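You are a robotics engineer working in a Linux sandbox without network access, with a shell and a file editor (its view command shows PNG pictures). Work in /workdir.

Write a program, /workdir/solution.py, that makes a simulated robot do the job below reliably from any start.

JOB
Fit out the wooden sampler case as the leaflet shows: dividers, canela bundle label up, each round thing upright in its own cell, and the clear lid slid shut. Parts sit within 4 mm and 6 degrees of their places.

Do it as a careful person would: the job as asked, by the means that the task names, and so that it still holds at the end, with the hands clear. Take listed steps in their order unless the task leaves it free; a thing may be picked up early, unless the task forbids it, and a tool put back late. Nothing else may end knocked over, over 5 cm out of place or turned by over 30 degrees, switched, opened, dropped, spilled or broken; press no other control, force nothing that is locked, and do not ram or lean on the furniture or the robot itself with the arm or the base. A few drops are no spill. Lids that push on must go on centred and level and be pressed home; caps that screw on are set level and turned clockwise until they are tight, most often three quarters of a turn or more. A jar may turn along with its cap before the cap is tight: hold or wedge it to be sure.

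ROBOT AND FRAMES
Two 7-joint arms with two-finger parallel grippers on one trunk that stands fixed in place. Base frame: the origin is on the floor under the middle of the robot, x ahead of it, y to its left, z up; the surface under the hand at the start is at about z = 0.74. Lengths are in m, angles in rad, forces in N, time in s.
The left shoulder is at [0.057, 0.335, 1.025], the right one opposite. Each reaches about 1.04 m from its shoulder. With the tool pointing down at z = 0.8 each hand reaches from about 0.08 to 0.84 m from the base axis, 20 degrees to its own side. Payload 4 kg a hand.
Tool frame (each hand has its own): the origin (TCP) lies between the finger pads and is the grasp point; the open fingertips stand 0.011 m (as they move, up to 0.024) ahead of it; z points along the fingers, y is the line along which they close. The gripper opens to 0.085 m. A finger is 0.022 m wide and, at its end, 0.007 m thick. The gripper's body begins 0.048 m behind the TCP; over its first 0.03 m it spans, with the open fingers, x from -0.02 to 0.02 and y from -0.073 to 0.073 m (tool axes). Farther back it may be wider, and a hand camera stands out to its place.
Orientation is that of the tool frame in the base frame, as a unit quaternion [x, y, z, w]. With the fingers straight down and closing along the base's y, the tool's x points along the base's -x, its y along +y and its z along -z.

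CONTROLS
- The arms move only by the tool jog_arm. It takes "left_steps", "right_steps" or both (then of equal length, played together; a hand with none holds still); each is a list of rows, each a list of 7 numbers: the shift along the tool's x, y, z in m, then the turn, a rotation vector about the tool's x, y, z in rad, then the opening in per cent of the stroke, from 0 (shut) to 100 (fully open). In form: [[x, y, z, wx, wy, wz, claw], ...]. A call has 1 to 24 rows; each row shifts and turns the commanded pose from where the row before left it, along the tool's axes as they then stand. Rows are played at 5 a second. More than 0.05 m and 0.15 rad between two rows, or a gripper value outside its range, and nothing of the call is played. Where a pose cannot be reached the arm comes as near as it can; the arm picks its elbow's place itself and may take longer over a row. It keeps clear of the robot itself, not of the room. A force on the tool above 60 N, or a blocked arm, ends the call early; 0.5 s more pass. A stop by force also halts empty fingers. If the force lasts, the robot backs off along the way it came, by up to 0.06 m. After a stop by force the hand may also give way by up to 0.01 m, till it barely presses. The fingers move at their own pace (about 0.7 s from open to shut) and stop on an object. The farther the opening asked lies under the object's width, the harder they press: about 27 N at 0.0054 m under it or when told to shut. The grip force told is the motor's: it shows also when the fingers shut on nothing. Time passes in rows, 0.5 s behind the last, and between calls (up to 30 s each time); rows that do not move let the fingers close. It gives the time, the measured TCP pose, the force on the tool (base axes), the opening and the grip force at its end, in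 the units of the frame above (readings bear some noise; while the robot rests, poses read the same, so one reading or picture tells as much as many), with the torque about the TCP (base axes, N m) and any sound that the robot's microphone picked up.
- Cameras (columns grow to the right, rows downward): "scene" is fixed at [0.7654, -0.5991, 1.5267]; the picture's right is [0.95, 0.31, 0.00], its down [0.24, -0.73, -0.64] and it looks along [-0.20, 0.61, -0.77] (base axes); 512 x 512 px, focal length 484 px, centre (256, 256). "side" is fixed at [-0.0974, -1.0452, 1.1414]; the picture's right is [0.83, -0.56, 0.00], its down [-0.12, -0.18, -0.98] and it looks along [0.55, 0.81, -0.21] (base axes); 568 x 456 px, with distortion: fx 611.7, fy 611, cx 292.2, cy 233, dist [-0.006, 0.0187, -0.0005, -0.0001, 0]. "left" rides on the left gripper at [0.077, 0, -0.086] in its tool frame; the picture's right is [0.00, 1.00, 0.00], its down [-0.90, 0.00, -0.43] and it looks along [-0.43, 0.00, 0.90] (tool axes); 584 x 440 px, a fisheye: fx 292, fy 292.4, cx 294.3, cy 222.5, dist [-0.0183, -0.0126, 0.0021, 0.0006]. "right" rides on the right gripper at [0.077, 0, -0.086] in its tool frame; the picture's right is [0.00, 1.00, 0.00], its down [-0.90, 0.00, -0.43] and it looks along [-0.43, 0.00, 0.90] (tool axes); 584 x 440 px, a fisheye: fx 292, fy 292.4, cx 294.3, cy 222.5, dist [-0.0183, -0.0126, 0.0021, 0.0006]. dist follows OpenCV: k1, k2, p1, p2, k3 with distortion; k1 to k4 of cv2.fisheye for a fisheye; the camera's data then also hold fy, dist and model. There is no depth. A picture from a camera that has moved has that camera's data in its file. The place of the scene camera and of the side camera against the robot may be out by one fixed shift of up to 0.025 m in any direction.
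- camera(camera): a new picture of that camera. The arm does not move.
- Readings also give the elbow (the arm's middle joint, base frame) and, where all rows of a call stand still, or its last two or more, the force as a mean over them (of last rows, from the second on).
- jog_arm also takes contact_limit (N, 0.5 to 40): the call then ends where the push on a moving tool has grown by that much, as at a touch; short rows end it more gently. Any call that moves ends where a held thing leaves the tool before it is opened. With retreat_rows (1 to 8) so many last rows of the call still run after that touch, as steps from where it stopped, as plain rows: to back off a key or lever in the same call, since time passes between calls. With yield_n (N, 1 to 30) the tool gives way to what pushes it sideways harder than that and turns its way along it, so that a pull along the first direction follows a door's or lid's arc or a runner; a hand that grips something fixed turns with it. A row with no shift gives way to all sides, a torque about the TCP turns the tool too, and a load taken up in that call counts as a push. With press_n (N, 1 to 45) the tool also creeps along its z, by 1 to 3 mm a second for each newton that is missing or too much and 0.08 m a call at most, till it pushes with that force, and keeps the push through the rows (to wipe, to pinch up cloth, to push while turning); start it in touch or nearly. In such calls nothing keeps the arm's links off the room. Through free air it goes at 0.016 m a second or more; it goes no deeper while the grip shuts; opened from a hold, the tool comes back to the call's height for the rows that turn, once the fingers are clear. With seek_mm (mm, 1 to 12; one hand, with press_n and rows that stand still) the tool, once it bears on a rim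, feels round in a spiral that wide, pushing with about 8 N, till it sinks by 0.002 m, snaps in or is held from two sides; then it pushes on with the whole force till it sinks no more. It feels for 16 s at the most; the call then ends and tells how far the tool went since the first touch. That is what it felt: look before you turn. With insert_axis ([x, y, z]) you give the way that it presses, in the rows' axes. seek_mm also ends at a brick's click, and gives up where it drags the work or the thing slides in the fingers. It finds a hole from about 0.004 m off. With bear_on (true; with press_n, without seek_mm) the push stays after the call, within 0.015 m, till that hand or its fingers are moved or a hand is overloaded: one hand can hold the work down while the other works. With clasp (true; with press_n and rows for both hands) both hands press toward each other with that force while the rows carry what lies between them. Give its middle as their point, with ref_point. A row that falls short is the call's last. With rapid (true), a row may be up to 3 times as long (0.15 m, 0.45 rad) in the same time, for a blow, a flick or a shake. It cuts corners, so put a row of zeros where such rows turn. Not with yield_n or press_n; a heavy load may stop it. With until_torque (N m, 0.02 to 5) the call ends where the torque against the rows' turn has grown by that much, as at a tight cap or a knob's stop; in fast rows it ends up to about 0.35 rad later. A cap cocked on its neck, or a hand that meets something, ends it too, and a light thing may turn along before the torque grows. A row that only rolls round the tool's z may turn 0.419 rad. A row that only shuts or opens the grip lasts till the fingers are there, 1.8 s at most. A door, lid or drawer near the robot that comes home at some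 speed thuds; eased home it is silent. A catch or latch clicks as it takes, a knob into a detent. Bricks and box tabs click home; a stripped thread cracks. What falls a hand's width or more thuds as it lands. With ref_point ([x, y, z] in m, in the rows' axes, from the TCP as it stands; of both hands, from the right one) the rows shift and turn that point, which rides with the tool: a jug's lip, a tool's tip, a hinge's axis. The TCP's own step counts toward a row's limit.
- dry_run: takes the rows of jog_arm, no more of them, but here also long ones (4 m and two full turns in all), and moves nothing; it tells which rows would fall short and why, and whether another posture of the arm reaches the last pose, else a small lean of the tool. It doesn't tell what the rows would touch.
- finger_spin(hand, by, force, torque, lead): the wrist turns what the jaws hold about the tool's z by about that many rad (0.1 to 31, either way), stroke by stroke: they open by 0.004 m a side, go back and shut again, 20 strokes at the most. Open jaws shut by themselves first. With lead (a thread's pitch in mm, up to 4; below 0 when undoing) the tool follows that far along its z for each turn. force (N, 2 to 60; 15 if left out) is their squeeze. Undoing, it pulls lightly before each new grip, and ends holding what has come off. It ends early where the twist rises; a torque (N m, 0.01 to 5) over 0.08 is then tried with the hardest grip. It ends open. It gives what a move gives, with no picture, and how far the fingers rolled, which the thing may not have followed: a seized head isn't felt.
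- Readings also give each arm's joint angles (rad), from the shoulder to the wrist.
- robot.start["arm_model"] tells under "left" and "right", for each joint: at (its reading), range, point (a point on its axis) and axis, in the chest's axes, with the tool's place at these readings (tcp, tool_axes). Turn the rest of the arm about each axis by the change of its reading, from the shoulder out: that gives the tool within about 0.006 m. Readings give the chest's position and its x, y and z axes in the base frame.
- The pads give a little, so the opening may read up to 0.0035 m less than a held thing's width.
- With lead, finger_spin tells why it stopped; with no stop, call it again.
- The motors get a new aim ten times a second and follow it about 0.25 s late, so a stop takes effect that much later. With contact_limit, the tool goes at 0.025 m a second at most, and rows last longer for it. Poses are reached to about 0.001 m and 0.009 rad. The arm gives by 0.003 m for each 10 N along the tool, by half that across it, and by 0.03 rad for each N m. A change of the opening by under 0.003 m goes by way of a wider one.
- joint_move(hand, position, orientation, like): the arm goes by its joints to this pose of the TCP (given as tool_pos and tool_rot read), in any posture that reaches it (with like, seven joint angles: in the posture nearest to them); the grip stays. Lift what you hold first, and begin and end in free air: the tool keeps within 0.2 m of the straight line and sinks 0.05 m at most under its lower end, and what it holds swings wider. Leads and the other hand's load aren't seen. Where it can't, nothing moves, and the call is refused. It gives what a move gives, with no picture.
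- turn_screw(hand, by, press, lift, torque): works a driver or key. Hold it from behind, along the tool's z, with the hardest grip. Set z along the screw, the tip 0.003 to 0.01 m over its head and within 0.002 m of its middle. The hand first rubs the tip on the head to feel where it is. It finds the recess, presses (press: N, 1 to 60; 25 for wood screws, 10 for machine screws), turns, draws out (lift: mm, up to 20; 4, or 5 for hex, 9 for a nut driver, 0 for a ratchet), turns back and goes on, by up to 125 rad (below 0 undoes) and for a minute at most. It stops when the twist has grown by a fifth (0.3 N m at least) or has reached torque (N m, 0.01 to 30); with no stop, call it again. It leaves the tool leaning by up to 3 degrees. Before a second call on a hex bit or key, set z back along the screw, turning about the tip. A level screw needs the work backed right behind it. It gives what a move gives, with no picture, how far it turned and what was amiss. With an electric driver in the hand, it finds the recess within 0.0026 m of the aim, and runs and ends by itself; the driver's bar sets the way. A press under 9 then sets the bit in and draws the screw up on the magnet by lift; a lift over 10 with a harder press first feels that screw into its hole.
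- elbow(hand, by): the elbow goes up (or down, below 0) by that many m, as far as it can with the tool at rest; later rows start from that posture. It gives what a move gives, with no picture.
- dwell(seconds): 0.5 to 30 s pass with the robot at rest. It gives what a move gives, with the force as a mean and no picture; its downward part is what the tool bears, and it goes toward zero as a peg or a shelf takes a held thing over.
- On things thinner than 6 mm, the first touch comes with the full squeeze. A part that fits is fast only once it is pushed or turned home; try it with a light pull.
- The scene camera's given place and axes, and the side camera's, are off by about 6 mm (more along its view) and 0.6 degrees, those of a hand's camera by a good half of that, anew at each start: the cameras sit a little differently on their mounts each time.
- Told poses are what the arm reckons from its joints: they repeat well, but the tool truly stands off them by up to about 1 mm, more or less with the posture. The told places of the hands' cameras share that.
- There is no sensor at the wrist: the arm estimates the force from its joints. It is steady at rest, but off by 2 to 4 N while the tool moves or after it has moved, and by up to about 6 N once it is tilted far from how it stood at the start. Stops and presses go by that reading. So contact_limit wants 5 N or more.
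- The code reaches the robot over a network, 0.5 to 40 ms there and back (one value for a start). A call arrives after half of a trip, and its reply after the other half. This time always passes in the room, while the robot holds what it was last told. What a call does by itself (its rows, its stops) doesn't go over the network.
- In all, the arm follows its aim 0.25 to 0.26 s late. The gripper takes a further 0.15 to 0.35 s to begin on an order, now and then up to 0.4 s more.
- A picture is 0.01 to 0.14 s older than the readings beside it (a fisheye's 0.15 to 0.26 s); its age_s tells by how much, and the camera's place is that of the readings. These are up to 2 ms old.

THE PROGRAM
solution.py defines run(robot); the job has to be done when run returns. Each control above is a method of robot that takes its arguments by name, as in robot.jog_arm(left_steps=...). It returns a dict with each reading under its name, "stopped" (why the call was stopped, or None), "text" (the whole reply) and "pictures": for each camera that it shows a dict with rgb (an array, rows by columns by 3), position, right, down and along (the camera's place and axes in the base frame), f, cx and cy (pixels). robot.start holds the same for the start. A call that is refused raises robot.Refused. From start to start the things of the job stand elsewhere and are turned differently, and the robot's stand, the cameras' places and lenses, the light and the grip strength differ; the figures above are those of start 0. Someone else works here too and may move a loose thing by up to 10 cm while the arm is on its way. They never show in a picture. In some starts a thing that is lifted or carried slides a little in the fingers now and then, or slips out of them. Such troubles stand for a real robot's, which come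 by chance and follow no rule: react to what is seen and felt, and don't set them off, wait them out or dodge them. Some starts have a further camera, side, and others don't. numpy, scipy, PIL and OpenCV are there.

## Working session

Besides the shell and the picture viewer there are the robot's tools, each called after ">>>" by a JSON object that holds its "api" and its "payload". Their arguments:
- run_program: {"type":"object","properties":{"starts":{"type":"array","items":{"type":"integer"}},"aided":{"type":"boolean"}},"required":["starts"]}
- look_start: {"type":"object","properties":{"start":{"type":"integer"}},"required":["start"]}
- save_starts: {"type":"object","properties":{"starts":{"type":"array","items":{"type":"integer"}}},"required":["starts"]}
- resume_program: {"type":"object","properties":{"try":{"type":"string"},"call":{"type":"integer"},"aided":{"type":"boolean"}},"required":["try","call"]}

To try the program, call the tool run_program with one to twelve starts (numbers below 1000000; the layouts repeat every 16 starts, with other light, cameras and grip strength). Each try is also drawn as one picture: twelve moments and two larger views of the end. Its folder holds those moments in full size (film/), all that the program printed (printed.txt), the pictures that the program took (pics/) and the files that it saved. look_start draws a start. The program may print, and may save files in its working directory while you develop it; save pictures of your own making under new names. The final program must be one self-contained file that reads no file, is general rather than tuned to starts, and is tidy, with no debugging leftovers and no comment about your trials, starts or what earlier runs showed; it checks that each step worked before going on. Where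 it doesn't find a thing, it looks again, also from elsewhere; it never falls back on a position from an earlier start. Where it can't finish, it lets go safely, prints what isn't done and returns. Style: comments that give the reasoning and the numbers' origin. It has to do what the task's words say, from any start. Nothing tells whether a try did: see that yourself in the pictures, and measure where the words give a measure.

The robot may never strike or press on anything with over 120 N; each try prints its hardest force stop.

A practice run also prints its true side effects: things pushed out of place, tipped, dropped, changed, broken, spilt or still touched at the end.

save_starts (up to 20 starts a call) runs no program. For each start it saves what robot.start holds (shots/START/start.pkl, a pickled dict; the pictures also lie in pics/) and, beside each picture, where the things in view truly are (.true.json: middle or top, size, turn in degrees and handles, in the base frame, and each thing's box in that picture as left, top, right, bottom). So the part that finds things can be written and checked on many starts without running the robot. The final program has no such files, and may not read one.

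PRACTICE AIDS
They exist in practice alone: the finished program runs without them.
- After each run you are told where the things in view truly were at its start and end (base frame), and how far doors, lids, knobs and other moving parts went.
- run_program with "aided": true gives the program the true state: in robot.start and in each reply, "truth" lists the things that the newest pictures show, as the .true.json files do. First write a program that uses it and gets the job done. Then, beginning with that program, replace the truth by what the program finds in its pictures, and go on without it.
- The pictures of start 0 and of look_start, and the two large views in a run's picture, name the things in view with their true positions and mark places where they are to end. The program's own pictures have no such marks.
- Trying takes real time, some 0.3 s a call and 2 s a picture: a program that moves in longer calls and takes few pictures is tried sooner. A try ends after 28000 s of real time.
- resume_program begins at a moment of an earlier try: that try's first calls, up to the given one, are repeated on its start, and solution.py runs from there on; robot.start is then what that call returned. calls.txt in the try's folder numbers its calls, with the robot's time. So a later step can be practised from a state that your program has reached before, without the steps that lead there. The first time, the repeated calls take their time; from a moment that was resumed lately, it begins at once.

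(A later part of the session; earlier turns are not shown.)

```bash
cd /workdir; sed -n 420,700p src/f_job.py
```

```text
        # A part that has slid down in the fingers meets the floor early, which does no harm.
        if arm.descend(self.over(arm, spot, spot[2, 3])) > 12 * MM:
            raise Setback(f'the {arm.load.name} met something on its way down')

    def set_pot(self, way):
        self.lower(way)
        self.let_go(way.arm, lifted(self.room.case.pose @ way.spot, FLOOR - way.spot[2, 3]))

    def set_lid(self, way):
        """The plate has 3 mm of play between the cheeks: one edge goes in first, and guides the other."""
        arm, spot = way.arm, way.spot

        def tool(side, outward, roll, height):
            edge = pose((side * 96 * MM, 0, 0))
            T = spot @ pose((side * outward, 0, height)) @ edge @ pose(turn=(0, side * roll, 0)) @ inv(edge)
            return self.over(arm, T, T[2, 3])

        # Near its shut place the camera has the whole case in view.
        self.carry(arm, pose((0, 0.8 * LID_TRAVEL, 0)) @ spot)
        side = min((1, -1), key=lambda side: arm.strain(tool(side, 0, 4 * DEG, 0.06)))
        arm.move(tool(side, -6 * MM, 4 * DEG, 18 * MM), rest=2, pace=0.5)
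        self.check_load(arm, arm.look())
        arm.settle(tool(side, -6 * MM, 4 * DEG, 18 * MM))
        # Midway up the 10 mm cheek, the low edge is brought to bear on it; the case gives way.
        if arm.descend(tool(side, -6 * MM, 4 * DEG, 4 * MM)) > 2 * MM:
            raise Setback('the lid met something above the ledge')
        arm.settle(tool(side, 4 * MM, 4 * DEG, 4 * MM), pace=0.1)
        arm.move(arm.onward(arm.lack(tool(side, 4 * MM, 0, 2 * MM))), rest=1, pace=0.1)
        self.check_load(arm, arm.look())
        self.slide_lid(arm)

    def slide_lid(self, arm):
        """Slide the lid home from wherever it lies on the ledge."""
        room, case, lid = self.room, self.room.case, self.room.lid

        def gap():
            return room.misplacement(lid)[1]

        # Held by its grooves alone it would bind, so it is carried until over half of it is in.
        while gap() > 60 * MM:
            arm.settle(self.over(arm, pose((0, -gap(), 0)) @ lid.place, LEDGE), pace=0.1)
            short, view = arm.press(case.pose[:3, 1] * 30 * MM), arm.look()
            note('pushed', lid, lid.pose, short / MM)
            self.check_load(arm, view)
            if short + self.watch(case, view) > 10 * MM:
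                raise Setback('the lid has jammed')
        # One pad pushes it the rest of the way; once it is shut, the case slides along.
        self.let_go(arm, lid.pose, 3 * MM)
        arm.press(case.pose[:3, 1] * (gap() + 4 * MM))
        lid.pose = case.pose @ lid.place
        arm.move(pose(case.pose[:3, 1] * -1.5 * MM) @ arm.aim)

    def feel_lid(self):
        """Were one edge of the plate on top of its lip, the handle would stand 5 mm too high."""
        lid = self.room.lid
        arm, goal = self.reach_over(lid, lid.pose[:3, 3] + lid.height * UP)
        high = arm.descend(goal, limit=5, pace=0.05)
        note('felt', lid, lid.pose, high / MM)
        self.withdraw(arm)
        if high > 2.5 * MM:
            lid.pose = lifted(lid.pose, min(high, 5 * MM))
            self.take(lid)
            raise Setback('the lid is not in both grooves')

    # ------------------------------------------------------------ moving the case

    def drag_case(self, end):
        """One pull by the rim; the case stays on the table, so nothing in it can fall."""
        room, case = self.room, self.room.case
        plan = best_drag(room, end)
        if plan is None:
            raise Setback('no hand can move the case')
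        arm, grip = plan
        self.engage(arm).travel(lifted(case.pose @ grip, 45 * MM), claw=9 * MM + SPARE)
        arm.straighten()
        arm.run([], rest=2)
        if self.watch(case, arm.look()) > 15 * MM:
            raise Setback('the case has been moved')
        arm.settle(lifted(case.pose @ grip, 16 * MM))
        if arm.descend(case.pose @ grip) > 2 * MM:
            raise Setback('the fingers met something above the rim of the case', lost=case)
        arm.grip(0)
        # The path is that of a hand over the case's middle, so that the case turns on the spot.
        held, pivot = inv(case.pose) @ arm.aim, hand_pose((0, 0, 0), 0)
        stop = arm.play([T @ inv(pivot) @ held for T in glide(case.pose @ pivot, end @ pivot, pace=0.2)], rest=1)
        note('dragged', case, end, arm.opening / MM)
        end = arm.tool @ inv(held) if stop else end
        room.put(case, flat(*end[:2, 3], yaw_of(end)))
        arm.grip(9 * MM + SPARE)
        arm.rise(45 * MM, rest=2)
        self.watch(case, arm.look())

    def move_case(self, site):
        """Shift the case to the site, then turn it there, a quarter turn at most for each grip."""
        case = self.room.case
        path = between(case.pose, site)
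        for pot in in_the_way(self.room, path):
            self.put_down(self.fetch(pot, placing=False).arm, path)
        for _ in range(8):
            turn = wrap(yaw_of(site) - yaw_of(case.pose))
            if np.linalg.norm(site[:2, 3] - case.pose[:2, 3]) > 12 * MM:
                self.drag_case(flat(*site[:2, 3], yaw_of(case.pose)))
            elif abs(turn) > 6 * DEG:
                self.drag_case(flat(*site[:2, 3], yaw_of(case.pose) + turn / np.ceil(abs(turn) / (95 * DEG))))
            else:
                return

    # ------------------------------------------------------------ mishaps

    def rake(self, part, shift):
        """Shift a part by pressing the shut fingertips on its top."""
        top = part.centre + part.body.depth(part.body.middle, part.pose[2, :3]) * UP
        arm, T = self.reach_over(part, top, shift)
        part.lost = True
        arm.descend(lifted(T, -6 * MM), limit=5, pace=0.05)
        arm.play([arm.aim] * 4 + glide(arm.aim, pose(shift) @ arm.aim, pace=0.05), rest=1, press_n=8)
        arm.aim = arm.tool
        part.pose = pose(shift) @ part.pose
        self.withdraw(arm)

    def hand_over(self, giver):
        """Pass a long part to the other hand, which turns it by a quarter. Returns the arm that holds it."""
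        part, taker = giver.load, giver.other
        meeting = best_meeting(giver) if can_pass(giver, inv(giver.grasp)) else None
        if meeting is None:
            return giver
        T, grip, width = meeting
        # The way there can leave an elbow far out, which the long straight moves would take to the wall.
        giver.travel(T @ inv(giver.grasp))
        giver.straighten()
        giver.settle(T @ inv(giver.grasp))
        goal = part.pose @ grip
        taker.travel(goal @ pose((0, 0, -STANDOFF)), claw=width + 2 * SPARE)
        taker.straighten()
        try:
            taker.settle(goal @ pose((0, 0, -40 * MM)))
            giver.run([], rest=1)
            if taker.press(taker.lack(goal)[:3]) > 3 * MM:
                raise Setback(f'the hands met over the {part.name}')
            self.seize(taker, part, grip, width)
            self.let_go(giver, part.pose, SPARE)
        finally:
            free = giver if taker.load else taker
            free.move(free.aim @ pose((0, 0, -STANDOFF)), claw=free.opening + SPARE * (free is taker), pace=0.5)
        return self.engage(taker)

    def rescue(self, part):
        """Pinch a part as it lies and set it on the mat, nearer to upright; or else make room for that."""
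        pinch = best_pinch(self.room, part, self.failed_pinches)
        if pinch is None:
            return self.rake(part, best_shift(self.room, part))
        arm, grip, width, lean, spare = pinch
        goal = leaning(part.pose @ grip, lean, width)
        print('  pinch', arm.side, 'w%.0f lean %.0f spare %.0f' % (width / MM, lean / DEG, spare / MM), np.round(grip[:3, 2], 2), np.round(apply(grip, (0, 0, fingertip(width))) / MM))
        self.failed_pinches.append(goal)
        self.engage(arm).travel(goal @ pose((0, 0, -45 * MM)), claw=width + spare)
        arm.settle(goal @ pose((0, 0, -45 * MM)))
        # A board that lies flat is so low that the tips must feel for what it lies on.
        beyond = 3 * MM * (np.ptp(apply(part.pose, part.body.skin)[:, 2]) < 8 * MM)
        if arm.press(arm.lack(goal)[:3] + beyond * goal[:3, 2], limit=6, pace=0.07) > beyond + 3 * MM:
            raise Setback(f'the fingers met something at the {part.name}', lost=part)
        self.seize(arm, part, grip, width)
        arm.rise(25 * MM, rest=1)
        self.failed_pinches.pop()
        if part.period and best_rest(part, grip, width)[0]:
            arm = self.hand_over(arm)
        self.put_down(arm)
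        part.lost = True

    def disengage(self, arm):
        """Take the hand up and out of whatever it was at; a lid must come out of its grooves first."""
        room = self.room
        if arm.load is room.lid and room.in_grooves():
            arm.move(pose(room.case.pose[:3, 1] * (room.misplacement(room.lid)[1] - LID_TRAVEL - 5 * MM)) @ arm.aim, pace=0.15)
        elif not arm.load and arm.claw < arm.opening - EMPTY:
            arm.grip(arm.opening + 5 * MM)
        if not np.allclose(arm.above(arm.aim, 0.06), arm.aim):
            self.withdraw(arm)

    def recover(self):
        """Free the hands, and find all that is lost."""
        room = self.room
        for arm in room.arms:
            self.disengage(arm)
        for thing in (room.case, room.holder):
            if thing.lost:
                room.put(thing, self.seek(thing, [self.vantage(thing.centre, [(0, 0, 0.28)])]))
                thing.lost = False
        for arm in room.arms:
            if arm.load:
                self.put_down(arm)
        for part in room.parts:
            if part.lost:
                self.locate(part)

    # ------------------------------------------------------------ the whole

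    def install(self, part):
        """Take an upright part to its place, and look where it has come to stand."""
        room = self.room
        if part is room.lid and room.in_grooves():
            self.slide_lid(self.take(part).arm)
        else:
            if part is room.lid and part.pose[2, 3] < TABLE + FLOOR:
                self.review()
            way = choose(room, part)
            if way is None or way.cost > COMFORT:
                site = better_site(room, part, way.cost if way else np.inf)
                print(part.name, way and round(way.cost, 1), 'site', site is not None and np.round([*site[:2, 3], yaw_of(site) / DEG], 2))
                if site is not None:
                    self.move_case(site)
            step = (self.set_bundle if part is room.bundle else self.set_lid if part is room.lid else
                    self.set_pot if part in room.pots else self.set_long if part in room.dividers[:2] else self.set_short)
            step(self.fetch(part))
        self.withdraw(self.busy)
        self.verify(part, self.busy.look())

    def advance(self, part):
        """Whatever brings a part nearer to its place, from how it lies now."""
        room, off = self.room, self.room.misplacement(part)
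        if room.in_place(part):
            if part is room.lid:
                self.feel_lid()
            part.fitted = True
        elif part in (room.bundle, *room.pots) and part.upright and room.in_place(part, 19 * MM) and abs(off[2]) < 2 * MM:
            shift = part.pose[:3, :3] @ off[:3]
            if part is room.bundle and shift @ room.case.pose[:3, 1] > 2 * MM:
                self.push_bundle()
                part.lost = True
            else:
                self.rake(part, shift)
        elif part is room.lid and room.in_grooves() or part.upright and choose(room, part, placing=False):
            self.install(part)
        else:
            self.rescue(part)

    def attempt(self, action, *arguments):
        """Returns whether the action went through."""
        try:
            action(*arguments)
        except (Setback, self.robot.Refused) as trouble:
            print(f'Setback: {trouble}.', len(REC.log))
            return False
        return True

    def work(self):
        if not any(self.attempt(self.take_stock) for _ in range(3)):
            return
        # A part takes two rounds if all goes well, and up to about eight after a bad fall.
        rounds = dict.fromkeys(self.room.parts, 16)
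        while True:
            part = next((part for part in self.room.parts if not part.fitted), None)
            if part is None or not rounds[part] or any(part.searches > 4 for part in self.room.parts):
                return
            rounds[part] -= 1
            if self.attempt(self.recover):
                self.attempt(self.advance, part)

    def leave(self, arm):
        """Set down what the hand still holds, and take it out of the way."""
        self.disengage(arm)
        if arm.load and not self.attempt(self.put_down, arm) and arm.load:
            arm.press(-0.3 * UP)
            self.let_go(arm, arm.load.pose, SPARE)
        self.disengage(arm)
        self.park(arm)


def note(what, thing, T, value):
    pass


def run(robot):
    job = Job(robot)
    job.work()
    for arm in sorted(job.room.arms, key=lambda arm: not arm.load):
        job.attempt(job.leave, arm)
    undone = [part.name for part in job.room.parts if not part.fitted]
    print('Not in place: ' + ', '.join(undone) + '.' if undone else 'The case is fitted out and shut.')
```

```bash
cd /workdir; cat src/c_arm.py
```

```text
# ---------------------------------------------------------------- the hand

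STROKE = 85 * MM
EMPTY = 1.5 * MM                            # the thinnest part reads 4 mm, shut fingers read 0
STEP = np.repeat([1 * MM, 0.5 * DEG], 3)    # the arm follows its aim in steps of this size, in base axes


def fingertip(opening):
    """How far the tips stand ahead of the TCP: they swing on 57.5 mm links, 11 mm open to 24 mm shut."""
    return np.sqrt((57.5 * MM) ** 2 - (37 * MM - (STROKE - opening) / 2) ** 2) - 33 * MM


@functools.lru_cache(None)
def finger_shape(opening_mm):
    """Pads, finger backs and linkage: sizes from the task and from side views of the gripper."""
    inner, tip = opening_mm / 2, fingertip(opening_mm * MM) / MM
    prisms = [box(-31, 31, -40, 40, -100, -66), box(-20, 20, -inner - 8, inner + 8, -70, -58)]
    for s in (-1, 1):
        prisms += [box(-11, 11, s * inner, s * (inner + 7.5), tip - 38, tip),
                   box(-7.5, 7.5, s * inner, s * (inner + 13.5), tip - 38, tip - 6.5),
                   box(-20, 20, s * inner, s * (inner + 16), -70, tip - 38),
                   box(-20, 20, s * (0.6 * inner + 1), s * (inner + 16), -70, tip - 50),
                   box(-15, 15, s * inner, s * max(inner + 32, 50), -95, tip - 44)]
    return Shape(prisms, step=5)


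def fingers(opening):
    return finger_shape(int(round(np.clip(opening, 0, STROKE) / MM)))


# What lies behind the fingers: wrist, wrist joint, plug box, camera and camera bracket.
WRIST = Shape([drum(45, -265, -95, 12), drum(62, -350, -265, 12), box(-64, 0, -25, 25, -125, -82),
               box(0, 103, -24, 24, -135, -76), box(0, 92, -46, 46, -165, -135)], step=25)
# The open pads as the camera sees them; two boxes stand in for their rounded tips.
OPEN_PADS = Shape([box(-half, half, s * 42.75, s * 49.6, -26, tip)
                   for s in (-1, 1) for half, tip in ((11, 7.5), (8, 10.8))], step=1.2,
                  trusted=lambda p: (p[:, 2] > 7.4) | ((np.abs(p[:, 1]) < 43) & (p[:, 2] > -22)))


def hand_pose(position, azimuth, tilt=0.0):
    """Fingers down, the camera on the side `azimuth`; a tilt above 0 leans the tips toward that side."""
    return pose(position, azimuth * UP) @ np.diag([1., -1., -1., 1.]) @ pose(turn=(0, tilt, 0))


def azimuth_of(T):
    """The camera's side once the tool is swung straight down by the shortest way."""
    return np.arctan2(T[1, 0] + T[0, 1], T[0, 0] - T[1, 1])


class Setback(Exception):
    """A step did not go as planned; the job looks again, first for what is lost, and tries anew."""

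    def __init__(self, message, lost=None):
        super().__init__(message)
        if lost:
            lost.lost, lost.fitted = True, False


class Chain:
    """The arm's joints, from the model that the robot gives."""

    def __init__(self, start, side):
        model, chest = start['arm_model'][side], pose(start['chest position'])
        chest[:3, :3] = np.transpose(start['chest axes'])
        self.zero = np.array(model['at'])
        self.low, self.high = np.transpose(model['range'])
        self.points = apply(chest, model['point'])
        self.axes = unit(np.array(model['axis']) @ chest[:3, :3].T)
        self.tool = pose(model['tcp'])
        self.tool[:3, :3] = np.transpose(model['tool_axes'])
        self.tool = chest @ self.tool

    def forward(self, joints):
        T, points, axes = np.eye(4), [], []
        for point, axis, angle in zip(self.points, self.axes, joints - self.zero):
            points.append(apply(T, point))
            axes.append(T[:3, :3] @ axis)
            step = pose(turn=axis * angle)
            step[:3, 3] = point - step[:3, :3] @ point
            T = T @ step
        return T @ self.tool, np.array(points), np.array(axes)

    def solve(self, goal, joints, free=np.ones(7)):
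        """The least change of the joints that reaches the goal, as the robot does it; else None."""
        joints = np.array(joints, float)
        for _ in range(25):
            T, points, axes = self.forward(joints)
            error = np.r_[goal[:3, 3] - T[:3, 3], turn_of(goal @ inv(T))]
            if np.abs(error).max() < 3e-4:
                return joints
            J = np.c_[np.cross(axes, T[:3, 3] - points), axes].T * free
            change = J.T @ np.linalg.solve(J @ J.T + 1e-4 * np.eye(6), error)
            joints += change * min(1, 0.4 / np.abs(change).max())
        return None

    def allows(self, joints, margin=0.08):
        # Near a straight elbow (joint 4) the arm turns clumsy, so that one keeps a wider margin.
        return (joints is not None and joints[3] > 0.3
                and np.all(joints > self.low + margin) and np.all(joints < self.high - margin))

    def upright(self, goal):
        """The posture for a goal with the elbow straight above the line from shoulder to hand."""
        reach = goal[:2, 3] - 0.3 * goal[:2, 2] - self.points[0, :2]
        heading = np.arctan2(reach[1], reach[0])
        guess = [heading, 0.6, 0, 1.3, 0, 1.25, wrap(azimuth_of(goal) - heading)]
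        joints = self.solve(goal, guess, free=np.array([1, 1, 0, 1, 1, 1, 1]))
        return None if joints is None else wrap(joints)


def glide(start, goal, pace=1.0, long_way=False):
    """Poses for rows from start to goal that set off and arrive gently."""
    spin = wrap(azimuth_of(goal) - azimuth_of(start))
    if long_way:
        spin -= 2 * np.pi * np.sign(spin)
    lean = turn_of(pose(turn=-spin * UP) @ goal @ inv(start))
    shift = goal[:3, 3] - start[:3, 3]
    # A row may take 0.05 m and 0.15 rad; the first and last two go at a third and two thirds.
    length = max(np.linalg.norm(shift) / 0.045, np.hypot(spin, np.linalg.norm(lean)) / 0.135) / pace
    count = int(np.ceil(length + min(2, 3 * length))) or 1
    speed = np.minimum(np.minimum(np.arange(1, count + 1), np.arange(count, 0, -1)), 3)
    poses = []
    for u in np.cumsum(speed) / speed.sum():
        T = pose(turn=u * spin * UP) @ pose(turn=u * lean) @ start
        T[:3, 3] = start[:3, 3] + u * shift
        poses.append(T)
    return poses


class Arm:
    """One arm with its hand, its camera and what it holds."""

    def __init__(self, robot, side, room):
        self.robot, self.side, self.room = robot, side, room
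        self.chain = Chain(robot.start, side)
        self.shoulder = self.chain.points[0, :2]
        # Each arm waits beside its shoulder, out of the other's way; the left one has the wall next to it.
        self.berth = hand_pose((0.40, 0.38, 1.05) if side == 'left' else (0.36, -0.56, 1.05), 0)
        self.mount = np.zeros(6)        # how the camera sits off its told place
        self.load = None
        self.width = 0.0                # of the load, between the pads
        self.grasp = np.eye(4)          # the load in the tool frame
        self.bias = np.eye(4)           # how far off its true pose the load appears to the camera
        self.missed = []                # goals that it could not get to
        self.read(robot.start)
        self.aim = self.tool            # the commanded pose, which rows go on from
        self.claw = STROKE

    @property
    def other(self):
        return self.room.arms[self.room.arms.index(self) - 1]

    def read(self, reply):
        def reading(name):
            return np.array(reply[f'{self.side}_{name}'], float)

        quaternion = unit(reading('tool_rot'))
        angle = 2 * np.arccos(np.clip(quaternion[3], -1, 1))
        self.tool = pose(reading('tool_pos'), unit(quaternion[:3]) * angle)
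        self.joints, self.force = reading('joint angles'), reading('ft_force')
        self.opening = float(reading('opening'))
        if self.load:
            self.load.pose = self.tool @ self.grasp

    def play(self, poses, claw=None, rest=0, **options):
        """Send poses as rows, then `rest` still rows. Returns why the arm stopped early, or None."""
        self.claw = self.claw if claw is None else float(np.clip(claw, 0, STROKE))
        poses = list(poses)
        poses += [poses[-1] if poses else self.aim] * rest
        for first in range(0, len(poses), 24):
            rows = []
            for T in poses[first:first + 24]:
                rows.append([*np.round(twist_of(inv(self.aim) @ T), 7).tolist(), 100 * self.claw / STROKE])
                self.aim = T
            reply = self.robot.jog_arm(**{f'{self.side}_steps': rows}, **options)
            self.read(reply)
            stop = reply['stopped']
            if stop:
                self.aim = self.tool
            if self.load and (self.opening < EMPTY or 'left the tool' in (stop or '')):
                part, self.load = self.load, None
                raise Setback(f'the {part.name} has slipped out', lost=part)
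            if stop:
                return stop
        return None

    def run(self, poses, claw=None, rest=0, **options):
        stop = self.play(poses, claw, rest, **options)
        if stop:
            raise Setback(f'the {self.side} arm stopped: {stop}')

    def move(self, goal, claw=None, rest=0, pace=1.0):
        self.run(glide(self.aim, goal, pace), claw, rest)

    def grip(self, claw):
        self.run([], claw, rest=1)

    def look(self):
        """A picture, placed by the arm's own reading, which all moves refer to as well."""
        picture = self.robot.camera(camera=self.side)['pictures'][self.side]
        return View(picture, self.tool, self.mount, fingers(self.opening + 1 * MM))

    def lack(self, goal):
        """Shift and turn, in base axes, from the measured pose to the goal."""
        return np.r_[goal[:3, 3] - self.tool[:3, 3], turn_of(goal @ inv(self.tool))]

    def onward(self, change):
        """The commanded pose, shifted and turned in base axes."""
        T = pose(turn=change[3:]) @ self.aim
        T[:3, 3] = self.aim[:3, 3] + change[:3]
        return T

    def settle(self, goal, pace=0.3):
        """Come as close to a goal as the arm's steps allow, going by the reading."""
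        for _ in range(4):
            lack = self.lack(goal)
            lack[np.abs(lack) < 0.62 * STEP] = 0
            if not lack.any():
                break
            self.move(self.onward(lack), rest=2, pace=pace)

    def rise(self, height, pace=0.3, rest=0):
        self.move(lifted(self.aim, height), rest=rest, pace=pace)

    def press(self, shift, limit=7, pace=0.1):
        """Shift slowly and end at a touch of so many N. Returns how far (m) the tool stayed short."""
        end = self.tool[:3, 3] + shift
        stop = self.play(glide(self.aim, pose(shift) @ self.aim, pace), rest=1, contact_limit=limit)
        return max((end - self.tool[:3, 3]) @ unit(shift), 0.1 * MM) if stop else 0.0

    def descend(self, goal, limit=7, pace=0.1):
        """Press straight down to the goal's height."""
        return self.press(self.lack(goal)[2] * UP, limit, pace)

    def strain(self, T):
        """What a pose asks of the arm: near 0 if easy, infinite if it can't be taken."""
        # The wrist joint is 0.31 m behind the TCP; the elbow lets it be 0.255 to 0.735 m from the shoulder.
        wrist = T[:3, 3] - 0.31 * T[:3, 2] - self.chain.points[1]
        reach = np.linalg.norm(wrist)
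        twist = abs(wrap(azimuth_of(T) - np.arctan2(wrist[1], wrist[0])))
        if not 0.28 < reach < 0.722 or twist > 150 * DEG:
            return np.inf
        misses = sum(np.linalg.norm((T - goal)[:2, 3]) < 0.03 and np.abs((T - goal)[:3, :3]).max() < 0.15 for goal in self.missed)
        return 20 * max(0, reach - 0.66, 0.32 - reach) + 0.5 * reach + 0.05 * twist ** 2 + 4 * misses

    def posture(self, T):
        """The joints for a pose, if they leave a good margin; `strain` alone can't judge a steep tilt."""
        joints = self.chain.upright(T)
        return joints if self.chain.allows(joints, margin=0.15) else None

    def points(self, T, opening):
        """Points on the hand and its load when the tool stands at T."""
        parts = [fingers(opening).skin, WRIST.skin]
        if self.load:
            parts.append(apply(self.grasp, self.load.shape.skin))
        return apply(T, np.concatenate(parts))

    def links(self, joints):
        """Points along forearm and wrist, for keeping the arms apart."""
        T, points, _ = self.chain.forward(joints)
        return np.r_[np.linspace(points[3], points[5], 6), np.linspace(points[5], T[:3, 3], 6),
                     [apply(T, (0.06, 0, -0.11))]]

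    def passable(self, poses, opening):
        """Whether the joints can follow the poses and nothing stands in the way."""
        others, joints = self.other.links(self.other.joints), self.joints
        # The elbow is about 0.07 m thick, and the left one works close to the room's wall.
        elbow_limit = max(self.room.area[3] - 0.085, self.links(joints)[0, 1] + 0.005)
        # An end that is close to something must not bar the way to or from it.
        ends = [self.room.clearance(self.points(T, opening), self.load) for T in [self.aim, *poses[-1:]]]
        margin = min(8 * MM, min(ends[0], max(ends[-1], 2 * MM)) - 1.5 * MM)
        for T in poses:
            joints = self.chain.solve(T, joints)
            if not self.chain.allows(joints, margin=0.02):
                return False
            links = self.links(joints)
            if np.linalg.norm(links[:, None] - others, axis=2).min() < 0.16 or links[0, 1] > elbow_limit:
                return False
            if self.room.clearance(self.points(T, opening), self.load) < margin:
                return False
        return True

    def above(self, T, height):
        """T, raised until all of hand and load are at least so high over the table."""
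        lowest = self.points(T, 0)[:, 2].min()
        return lifted(T, max(0, TABLE + height - lowest))

    def travel(self, goal, claw=None, height=0.075):
        """Go over the top of things to a goal in free air. The case, the tallest, is 56 mm high."""
        opening = max(self.opening, self.claw if claw is None else claw)
        for attempt in range(2):
            start, end = self.above(self.aim, height), self.above(goal, height)
            hubs = [end[:3, 3], start[:3, 3], (0.48, 0.5 * self.shoulder[1], max(start[2, 3], end[2, 3]))]
            routes = [[start, end]]
            # Else turn the hand in one place, where there is room for the camera to swing.
            for hub, (a, b) in itertools.product(hubs, [(start.copy(), end.copy())]):
                a, b = a.copy(), b.copy()
                a[:3, 3] = b[:3, 3] = hub
                routes.append([start, a, b, end])
            for route, long_way in itertools.product(routes, (False, True)):
                poses = []
                for a, b in zip([self.aim] + route, route + [goal]):
                    if not np.allclose(a, b, atol=1e-4):
                        turns = abs(wrap(azimuth_of(a) - azimuth_of(b))) > 0.05
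                        poses += glide(a, b, long_way=long_way and turns)
                if self.passable(poses, opening):
                    self.run(poses, claw, rest=2)
                    if np.any(np.abs(self.lack(goal)) > 8 * STEP):
                        self.aim = self.tool
                        self.missed.append(goal)
                        raise Setback(f'the {self.side} arm fell short')
                    # After a stop the commanded pose is known only to a step; readings in free air mend that.
                    self.aim = self.onward(-0.3 * self.lack(self.aim))
                    return
            if attempt or not self.straighten():
                self.missed.append(goal)
                raise Setback(f'no free way for the {self.side} arm')

    def straighten(self):
        """Put the elbow back on top: rows let it drift, and the joints' ranges then run out."""
        self.move(self.above(self.aim, 0.09))
        joints = self.chain.upright(self.aim)
        if not self.chain.allows(joints) or np.abs(joints - self.joints).max() < 0.15:
            return False
        turn = turn_of(self.aim)
        angle = np.linalg.norm(turn)
        reply = self.robot.joint_move(
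            hand=self.side, position=self.aim[:3, 3].tolist(), like=joints.tolist(),
            orientation=[*(unit(turn) * np.sin(angle / 2)).tolist(), float(np.cos(angle / 2))])
        self.read(reply)
        return True
```

```bash
cd /workdir; cat src/d_things.py
```

```text
# ---------------------------------------------------------------- the kit
# Sizes (mm) were measured on the parts. The case's frame is that of the leaflet's view from above:
# x to the right, y to the back, z up from the table. The lid comes in over the low front wall.

REACHABLE = (0.15, 1.25, -0.75, 0.8)        # x0, x1, y0, y1: more than the arms can reach
FLOOR, RIB_TOP, LEDGE, RIM = 6 * MM, 27 * MM, 46 * MM, 56 * MM
LID_TRAVEL = 146 * MM                       # from the nose on the ledge, 8 mm short of the lips, to shut


def case_shape():
    prisms = [box(-102, 102, -84, 84, 0, 6), box(-102, 102, 75, 84, 0, 56), box(-102, 102, -84, -75, 0, 46)]
    for s in (-1, 1):       # side wall up to the ledge, the groove's outer cheek, the lip over the groove
        prisms += [box(s * 93, s * 102, -84, 84, 0, 46), box(s * 97.5, s * 102, -84, 84, 0, 56),
                   box(s * 93, s * 102, -63, 84, 50, 56)]
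    # Of its inner edges only those of the rim stand out; the groove's and the floor's lie in shade.
    return Shape(prisms, bevel=0.3, trusted=lambda p: (np.abs(p[:, :2]) > (101, 83)).any(1) | (p[:, 2] > 55)
                 | ((p[:, 2] > 45) & (p[:, 1] < -74)))


CASE = case_shape()


def calibrate(groups, arms):
    """Find how each hand camera really sits, from the open pads and from the case.

    The pads tie the camera to the tool, the case's level rim of known size fixes its lean.
    `groups` are [views, pose]: views between which the case did not move. Returns the misfit.
    """
    def settle(x):
        for arm, mount in zip(arms, x[:12].reshape(2, 6)):
            arm.mount[:] = mount
        return [T @ flat(*step, z=0) for (_, T), step in zip(groups, x[12:].reshape(-1, 3))]

    def misfits(x):
        poses = settle(x)
        # The task puts the cameras about 3.5 mm and 0.35 degrees off.
        return np.concatenate([(o.shift(o.view.tool if k is None else poses[k]) - offset) * weight
                               for o, k, offset, weight in edges] + [x[:12] / np.tile(np.repeat([3 * MM, 0.3 * DEG], 3), 2)])

    x = np.r_[arms[0].mount, arms[1].mount, np.zeros(3 * len(groups))]
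    for within in (1.5, 1.0) if x.any() else (10, 6, 4, 2.5, 1.5, 1.0):
        edges = []
        for k, T in enumerate(settle(x)):
            for view in groups[k][0]:
                for o, key in ((Outline(view, CASE, T, [view.hand], 2 * within + 2, WOOD), k),
                               (Outline(view, OPEN_PADS, view.tool, (), 2 * within + 2, BLACK), None)):
                    if o.count:
                        offset, weight = o.found(within)
                        edges.append((o, key, offset, weight * o.outer))
        solution = least_squares(misfits, x, loss='cauchy', f_scale=within / 2, x_scale=MM, max_nfev=6)
        x = solution.x
    for group, T in zip(groups, settle(x)):
        group[1] = T
    return solution.cost / sum(weight.sum() for *_, weight in edges)


class Hold:
    """How a part is held (mm): its width between the pads, how far the tips reach below its top,
    how far its middle lies toward the camera, and how far off its place it is let go."""

    def __init__(self, width, depth, ahead=0, release=(0, 0, 0)):
        self.width, self.depth, self.ahead = width * MM, depth * MM, ahead * MM
        self.release = pose(np.array(release) * MM)


class Sign:
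    """Points on a part (mm) with their normals that tell which way up it lies: the pictures show
    edges there, or else a colour that isn't the part's, to a degree above `least`. Where the
    repeating `pattern` is -1, a point should look plain."""

    def __init__(self, points, normals, edges, least, pattern=1):
        self.points, self.normals, self.edges, self.least = np.array(points) * MM, np.array(normals), edges, least
        self.pattern = np.resize(pattern, len(points))

    def evidence(self, views, T, colour, covers):
        """Above 0 if the sign is seen where a part at T has it, below 0 if it's missing, 0 if hidden."""
        points, normals = apply(T, self.points), self.normals @ T[:3, :3].T
        total = weight = 0
        for view in views:
            pixels, sight = view.project(points), unit(view.eye - points)
            w = (np.clip(np.sum(sight * normals, 1) - 0.2, 0, 1) ** 2 * view.holds(pixels)
                 * ~hidden(view.eye, points + 3 * MM * sight, [view.hand, *covers], 0))
            image = view.grain[..., 0] if self.edges else 1 - view.owned(colour)
            total, weight = total + np.mean(w * (self.pattern * sample(image, pixels) - self.least)), weight + w.mean()
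        return total / (weight + 0.03)


def rings(radii, z):
    return [(*point, z) for radius in radii for point in drum(radius, 0, 0, 16)[0]]


class Thing:
    """Something in the room: `face` is the level patch it is searched by, `look` the edges it is
    fitted by while it stands, `body` the prism it is traced and pinched by once it has fallen."""

    def __init__(self, name, shape, colour=None, face=None, look=None, place=None, period=np.pi,
                 hold=None, body=None, sign=None):
        self.name, self.shape, self.colour, self.hold, self.sign = name, shape, colour, hold, sign
        self.face = face and Shape([face])
        self.look = look or shape
        self.body = body and Shape([body], step=8, least=1 + bool(period), limbs=True)
        self.place = place and pose((place[0] * MM, place[1] * MM, place[2] * MM), place[3] * DEG * UP)
        self.period = period        # the turn after which it looks the same; 0 for round things
        self.pose = None
        self.lost = False           # if so, its pose only tells where to begin looking
        self.searches = 0           # for it in vain, since it was lost
        self.fitted = False         # it has been seen in its place in the case

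    @property
    def height(self):
        return self.shape.skin[:, 2].max()

    @property
    def centre(self):
        return apply(self.pose, (self.body or self.shape).middle)

    @property
    def upright(self):
        return self.pose[2, 2] > np.cos(1 * DEG)

    def distance(self, T):
        """How far any of its points would have to move for it to stand at T."""
        return np.linalg.norm(apply(T, self.shape.skin) - apply(self.pose, self.shape.skin), axis=1).max()

    def turns(self):
        """The turns about its own axis that change nothing."""
        return [pose(turn=a * UP) for a in np.arange(0, 6.28, self.period or 7.5 * DEG)]

    def grips(self, tilt):
        """The tool in the thing's frame; a tilted pad's lower corner keeps to the hold's depth."""
        tips = (-self.hold.ahead, 0, self.height - self.hold.depth + 11 * MM * abs(np.sin(tilt)))
        grip = hand_pose(tips, 0, tilt) @ pose((0, 0, -fingertip(self.hold.width)))
        return [grip, pose(turn=np.pi * UP) @ grip] if self.period > np.pi else [grip]

    def slack(self, shift, turn):
        """The freedoms of a thing that stands on a level surface."""
        return freedoms(x=shift, y=shift, yaw=turn) if self.period else freedoms(x=shift, y=shift)


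def divider(name, length, place, notches=(), ahead=0, drop=0):
    """`notches` are the middles (x, z) of its half laps, which are 6 mm wide and 12 mm deep."""
    board = box(-length / 2, length / 2, -2, 2, 0, 24)
    points = [(x + a, y, z + b) for x, z in notches for a in (-2, 0, 2) for b in (-3, 0, 3) for y in (-2, 2)]
    sign = Sign(points, [(0, y / 2, 0) for _, y, _ in points], edges=True, least=0.5) if notches else None
    # The holder leaves the top 15 mm free for the fingers.
    return Thing(name, Shape([board], bevel=0.3, step=3, least=6), ((0.51, -0.29, -0.45), (0.06, 0.06, 0.5), 0.5),
                 place=place, hold=Hold(4, 13.5, ahead, (0, 0, drop)), body=board, sign=sign)


def pot(name, diameter, height, tint, cell, spread=(0.13, 0.13, 0.45), gloss=0.55, hollow=False):
    prism, depth = drum(diameter / 2, 0, height), 15
    rim = Shape([prism], bevel=0.8, step=2.5, trusted=lambda points: points[:, 2] > 1)
    # The burner has a hollow top; tins and tubs have a bottom of bare metal or card.
    sign = Sign(rings((11, 13), height), UP, True, 0.24) if hollow else Sign(rings((8, 14), 0), -UP, False, 0.45)
    # The cells leave no room for the fingers: the tips stop 1.5 mm above the dividers (30 mm),
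    # and the pot slides down the rest of the way between the pads.
    return Thing(name, Shape([prism], step=6), (tint, spread, gloss), prism, rim, (*cell, 6, 0), period=0,
                 hold=Hold(diameter, depth, release=(0, 0, 31.5 + depth - height - 6)),
                 body=drum(diameter / 2 - 0.3, 0, height, 24), sign=sign)


class Room:
    """What is known of the table and the things on it."""

    def __init__(self):
        self.arms = []
        self.area = np.array(REACHABLE)     # narrowed to the mat once that is seen
        self.walls = Thing('walls', None)
        self.case = Thing('case', CASE, WOOD, box(-102, 102, -84, 84, 0, 50), period=2 * np.pi)
        # The leaflet leans away on a stand; a wedge holds both.
        wedge = Shape([([(-3, 0), (196, 0), (196, 270)], -213, 213)], step=20, axes=np.roll(np.eye(3), 1, 1))
        self.leaflet = Thing('leaflet', wedge, face=box(-210, 210, 0, 50, 0, 1))
        block = box(-40, 40, -70, 70, 0, 17)
        # Its four slots are 36 mm apart and 9 mm deep.
        comb = Shape([box(-40, 40, -70, 70, 0, 8)] + [box(-40, 40, max(y - 15, -70), min(y + 15, 70), 0, 17)
                                                      for y in range(-72, 73, 36)])
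        self.holder = Thing('divider holder', comb, ((0.48, -0.02, -0.8), (0.12, 0.12, 0.45), 0), block)
        bar = box(-87.5, 87.5, -14.5, 14.5, 0, 34)
        # The wrap is folded to a ridge across each end.
        wrapped = Shape([([(-87.5, 17), (-85, 0), (85, 0), (87.5, 17), (85, 34), (-85, 34)], -14.5, 14.5)],
                        bevel=3, axes=np.array([(1., 0, 0), (0, 0, 1), (0, -1, 0)]), limbs=True)
        # Opposite the label, two bare bars show through the wrap, which is pale between them.
        stripes = Sign([(x, y, 0) for x in range(-70, 71, 10) for y in (-10.5, -4, 4, 10.5)], -UP, False, 0.07, (1, -1, -1, 1))
        self.bundle = Thing('canela bundle', Shape([bar]), ((0.29, 0.09, 0), (0.09, 0.07, 0.35), 0), bar, wrapped,
                            place=(0, 58, 6, 0), hold=Hold(29, 21, release=(0, -15, 0.5)), body=bar, sign=stripes)
        # In the order of the leaflet, which is also that of their slots in the holder.
        self.dividers = [divider('plain long divider', 185, (0, 37.2, 6, 0), drop=24.5),
                         divider('slotted long divider', 185, (0, -20.4, 6, 0), [(-31.6, 18), (31.6, 18)]),
                         divider('left short divider', 109, (-31.6, -20, 6, 90), [(0, 6)], ahead=18),
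                         divider('right short divider', 109, (31.6, -20, 6, 90), [(0, 6)], ahead=18)]
        self.pots = [pot('copal tin', 38, 33, (-0.54, 0.34, 0.1), (-63.3, 8.5)),
                     pot('mirra tin', 38, 33, (0.38, -1.05, 0.1), (0, 8.5), spread=(0.11, 0.25, 0.45), gloss=0.65),
                     pot('rosa tin', 38, 33, (0.85, 0.42, -0.25), (63.3, 8.5), spread=(0.13, 0.09, 0.45)),
                     pot('champa tub', 36, 37, (-0.22, -0.17, 0.3), (-63.3, -48.5), spread=(0.08, 0.08, 0.35), gloss=0.1),
                     pot('clay burner', 40, 30, (0.8, -0.28, -0.55), (0, -48.5), spread=(0.09, 0.09, 0.6), gloss=0.1, hollow=True),
                     pot('pino tub', 36, 37, (0.68, 0.75, -0.4), (63.3, -48.5), gloss=0.15)]
        # The clear plate barely shows, so the lid is followed by its handle, which is its origin.
        handle = box(-35, 35, -7.5, 7.5, 2.5, 18.5)
        self.lid = Thing('lid', Shape([handle, box(-96, 96, -7.5, 150.5, 0, 2.5)]), ((0.52, -0.14, -0.3), (0.13, 0.13, 0.55), 0),
                         handle, Shape([handle], bevel=2, step=2), place=(0, -75.5, 46, 0), period=2 * np.pi,
                         hold=Hold(15, 14), body=handle)
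        self.holder.pose = flat(0, 0)       # out of the way, until it is found and takes the dividers along
        for k, part in enumerate(self.dividers):
            part.pose = self.holder.pose @ pose((0, (54 - 36 * k) * MM, 8 * MM))
        self.parts = [self.bundle, *self.dividers, *self.pots, self.lid]
        self.things = [self.walls, self.leaflet, self.case, self.holder, *self.parts]

    def solids(self, *skip):
        return [(t.shape, t.pose) for t in self.things if t.pose is not None and not t.lost and t not in skip]

    def clearance(self, points, *skip):
        """The least distance from the points to any known thing, up to 30 mm."""
        least = 30 * MM
        for shape, T in self.solids(*skip):
            local = apply(inv(T), points)
            near = local[np.linalg.norm(local - shape.middle, axis=1) < shape.radius + least]
            if len(near):
                least = min(least, shape.distance(near).min())
        return least

    def map_table(self, views):
        """The green mat covers the table, and the room's walls rise at its left and far edges."""
        mat = Overhead(views, MAT, 0, REACHABLE)
        green = mat.match > 0.35
        rows, columns = (np.flatnonzero(count > 0.3 * count.max()) for count in (green.sum(1), green.sum(0)))
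        self.area = np.r_[mat.xs[rows[[0, -1]]], mat.ys[columns[[0, -1]]]]
        far, left = self.area[[1, 3]] / MM
        self.walls.shape = Shape([box(0, 1500, left, 1200, 0, 900), box(far, 1500, -1200, 1200, 0, 900)], step=500)
        self.walls.pose = flat(0, 0)

    def find_leaflet(self, views):
        """White paper may be overexposed, so it is known by the mat that it hides behind its bottom edge."""
        plane = Overhead(views, MAT, 0, self.area, [(self.case.shape, self.case.pose)])
        plane.match = plane.seen - plane.match
        # It faces the robot, to be read.
        return plane.sweep(self.leaflet.face, np.arange(-111, -68, 1.5) * DEG, back=20 * MM)[1]

    def refit(self, thing, views, T, twists):
        """(pose, agreement) of a thing near T, whose edges other things may hide."""
        look, colour, skip = thing.look, END_GRAIN if thing is self.lid else thing.colour, ()
        if thing is self.holder:
            # Its dark sides are hard to make out, so it is fitted as one with the dividers in it.
            skip, colour = [part for part in self.inside(thing) if part in self.dividers and not part.lost], None
            boards = [apply(inv(thing.pose) @ part.pose, part.shape.skin) / MM for part in skip]
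            look = Shape([box(-40, 40, -70, 70, 0, 17), *(box(*np.c_[b.min(0), b.max(0)].ravel()) for b in boards)])
        covers = self.solids(thing, self.walls, self.lid, *skip)
        T, agree = fit(views, look, T, twists, colour, covers, thing in self.parts)
        if thing is self.bundle:
            # Its long sides fit as well when it has been moved along them; the mat then shows at one end.
            spine = apply(T, np.linspace((-78, 0, 32), (78, 0, 32), 40) * MM)
            agree *= share(views, MAT, spine, covers) < 0.02
        return T, agree

    def find(self, thing, views, sure=False):
        """Search the table for a thing that stands on it. Returns its pose or None.

        Close views can be `sure`: they show a fallen pot's outline to differ from a standing one's.
        """
        carried = self.inside(thing)
        plane = Overhead(views, thing.colour, thing.face.skin[:, 2].max(), self.area + (-0.05, 0, -0.02, 0),
                         self.solids(thing, self.walls, *carried))
        score, T = plane.sweep(thing.face, np.arange(0, 180, 6) * DEG if thing.period else [0])
        if score < 0.25:
            return None
        if thing is self.holder:
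            # The dividers hide its ends, which puts the search up to half a slot off; they also tell the ends apart.
            T, agree = max((self.refit(thing, views, T @ turn @ pose((0, y * MM, 0)), thing.slack(10 * MM, 7 * DEG))
                            for turn in thing.turns() for y in (0, -15, 15)), key=lambda found: found[1])
            return T if agree > 0.55 else None
        starts, slack = [T], thing.slack(15 * MM, 7 * DEG)
        if thing is self.case:
            # It is nearly square, and deep shade inside it can put the search a quarter turn off.
            starts.append(plane.sweep(thing.face, yaw_of(T) + np.radians([84, 90, 96]))[1])
        if thing.pose is not None:
            starts = [nearest(T, thing.pose, thing.period and np.pi) for T in starts]
        if thing is self.case:
            covers = self.solids(thing, self.walls, self.lid, *carried)
            T, agree = max((fit(views, CASE, T, slack, WOOD, covers) for T in starts), key=lambda found: found[1])
        else:
            T, agree = self.refit(thing, views, starts[0], slack)
        return T if agree > (0.65 if sure else 0.3 if score < 0.5 else 0) else None

    def trace(self, part, views, reach, sure):
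        """The pose of a fallen part within reach of where it was last, or None if it isn't seen."""
        # All but the pots are pale brown, as are the floor and the bare table, so only pots are
        # looked for beside the mat; they are also the ones that roll.
        area = self.area + ((0, 0, 0, 0) if part.period else (-0.04, 0.04, -0.2, 0.04))
        area = np.clip(part.centre[[0, 0, 1, 1]] + reach * np.array([-1, 1, -1, 1]), area[[0, 0, 2, 2]], area[[1, 1, 3, 3]])
        alike = [(t.body, t.pose) for t in self.parts if part.period and t.period and t is not part and not t.lost]
        firm = [(t.shape, t.pose) for t in (self.case, self.holder)]
        score, T = Trace(views, part.body, part.colour, area, self.solids(part, self.walls, self.lid), alike, firm).anywhere()
        note('trace', part, part.pose if T is None else T, score)
        # Where there is none, the best match in close views scores up to 0.45 for a brown thing. A pot's
        # colour is its own, but little of it shows when it stands on its head in a cell.
        least = (0.5 if part.period else 0.22) * (1 if sure else 0.6) * 0.85 ** min(part.searches, 2)
        return T if score > least else None

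    def right_way_up(self, part, views, T):
        """Of the poses in which the part fills the same space as at T, the one that its sign bears out."""
        def merit(T):
            # Where the sign can't be seen, upright is the likeliest; a short divider fits its place no other way.
            prior = 1 if part in self.dividers[2:] and self.in_place(part, 8 * MM, T) else 0.01 * T[2, 2]
            return prior + (part.sign.evidence(views, T, part.colour, self.solids(part, self.walls, self.lid)) if part.sign else 0)

        middle = pose(part.body.middle)
        rolls = np.arange(0, 360, 90 if part in (self.bundle, self.lid) else 180) * DEG
        return max((T @ middle @ pose(turn=(roll, 0, 0)) @ inv(middle) for roll in rolls), key=merit)

    def rested(self, part, T):
        """T, set level if it is within 9 degrees and 4 mm of lying flat on the mat or in the case."""
        axes = np.r_[T[:3, :3].T, -T[:3, :3].T]
        upward = axes[axes[:, 2].argmax()] if part.period or abs(T[2, 2]) > 0.7 else unit(UP - T[2, 2] * T[:3, 2])
        middle = pose(apply(T, part.body.middle))
        level = middle @ pose(turn=np.cross(upward, UP)) @ inv(middle) @ T
        foot = apply(level, part.shape.skin)[:, 2].min() - TABLE
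        x, y = np.abs(apply(inv(self.case.pose), middle[:3, 3])[:2])
        ground = 0 if x > 102 * MM or y > 84 * MM else FLOOR
        return lifted(level, ground - foot) if upward[2] > np.cos(9 * DEG) and abs(foot - ground) < 4 * MM else T

    def misplacement(self, part, T=None):
        """The part's place as seen from where it is (or from T): a twist in its own frame."""
        T = part.pose if T is None else T
        return twist_of(inv(T) @ nearest(self.case.pose @ part.place, T, part.period))

    def in_place(self, part, shift=3 * MM, T=None):
        """The task allows 4 mm and 6 degrees; the rest is left for the error of the pictures."""
        off = self.misplacement(part, T)
        return np.linalg.norm(off[:3]) < shift and np.linalg.norm(off[3:]) < 4 * DEG

    def follow(self, thing, views, shift=8 * MM, turn=4 * DEG):
        """(pose, agreement) of a thing that stands about where it is thought to."""
        slack, T = thing.slack(shift, turn), thing.pose
        if thing in self.dividers and self.in_place(thing, 8 * MM) or thing is self.lid and self.in_grooves():
            # It has next to no play lengthwise there, and its ends hardly show against the wood.
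            slack, T = slack[1:], T @ pose((self.misplacement(thing)[0], 0, 0))
        return self.refit(thing, views, T, slack)

    def convincing(self, thing):
        """The least agreement at which a thing is believed to stand there."""
        # A part's edges are faint against the case's wood, and so are the case's under the lid.
        if thing in self.inside(self.case) or thing is self.case and self.lid.pose is not None and self.in_grooves():
            return 0.45
        # The holder, when it stands one slot off, still agrees to 0.6.
        return 0.72 if thing is self.holder else 0.6

    def in_grooves(self):
        """Whether the lid lies on the ledge with its nose under the lips."""
        x, y, z, *turn = self.misplacement(self.lid)
        return abs(x) < 6 * MM and y < LID_TRAVEL - 8 * MM and -7.5 * MM < z < 12 * MM and np.linalg.norm(turn) < 10 * DEG

    def inside(self, thing):
        """The parts that stand in the case or in the holder."""
        if thing.pose is None or thing not in (self.case, self.holder):
            return []
        bounds = thing.shape.skin.max(0)[:2]
        return [p for p in self.parts if p.pose is not None and all(p is not arm.load for arm in self.arms)
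                and np.all(np.abs(apply(inv(thing.pose), p.pose[:3, 3])[:2]) < bounds)]

    def put(self, thing, T):
        """Note a thing's pose; what stands in it goes along."""
        for part in self.inside(thing):
            part.pose = T @ inv(thing.pose) @ part.pose
        thing.pose = T

    def plate_contrast(self, views, T):
        """How much greyer the mat is just inside than just outside the rim of a lid plate at T."""
        along = np.linspace(0.1, 0.9, 30)[:, None]
        corners = np.array([(-96, -7.5, 2), (-96, 150.5, 2), (96, 150.5, 2), (96, -7.5, 2)]) * MM
        steps = []
        for view, (a, b) in itertools.product(views, zip(corners, corners[1:])):
            inward = unit(np.cross(b - a, UP))
            pixels = view.project(apply(T, np.array([a + along * (b - a) + k * MM * inward for k in (3, 5, -3, -5)])))
            tint = sample(view.tint, pixels) @ np.float32([0.7, 0.5, 0.3])
            clear = sample(view.free(self.solids(self.lid, self.walls)), pixels).min(0) > 0.9
            steps += list((tint[:2].mean(0) - tint[2:].mean(0))[clear])
        return np.mean(np.clip(steps, -0.1, 0.1)) if len(steps) > 20 else 0.0

    def face_lid(self, views, T):
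        """The handle looks the same from both sides; the plate decides, which can't lie in the table or the case."""
        def merit(T):
            skin = apply(T, self.lid.shape.skin)
            sunk = max(TABLE - skin[:, 2].min(), -CASE.distance(apply(inv(self.case.pose), skin)).min())
            return self.plate_contrast(views, T) - 0.5 * max(0, sunk - 8 * MM)

        return max((T @ pose(turn=a * UP) for a in (0, np.pi)), key=merit)


def nearest(T, other, period):
    """T, turned about its own axis by whole periods (freely if 0) to come closest to the other."""
    turn = yaw_of(inv(T) @ other)
    return T @ pose(turn=(turn - wrap(turn, period) if period else turn) * UP)
```

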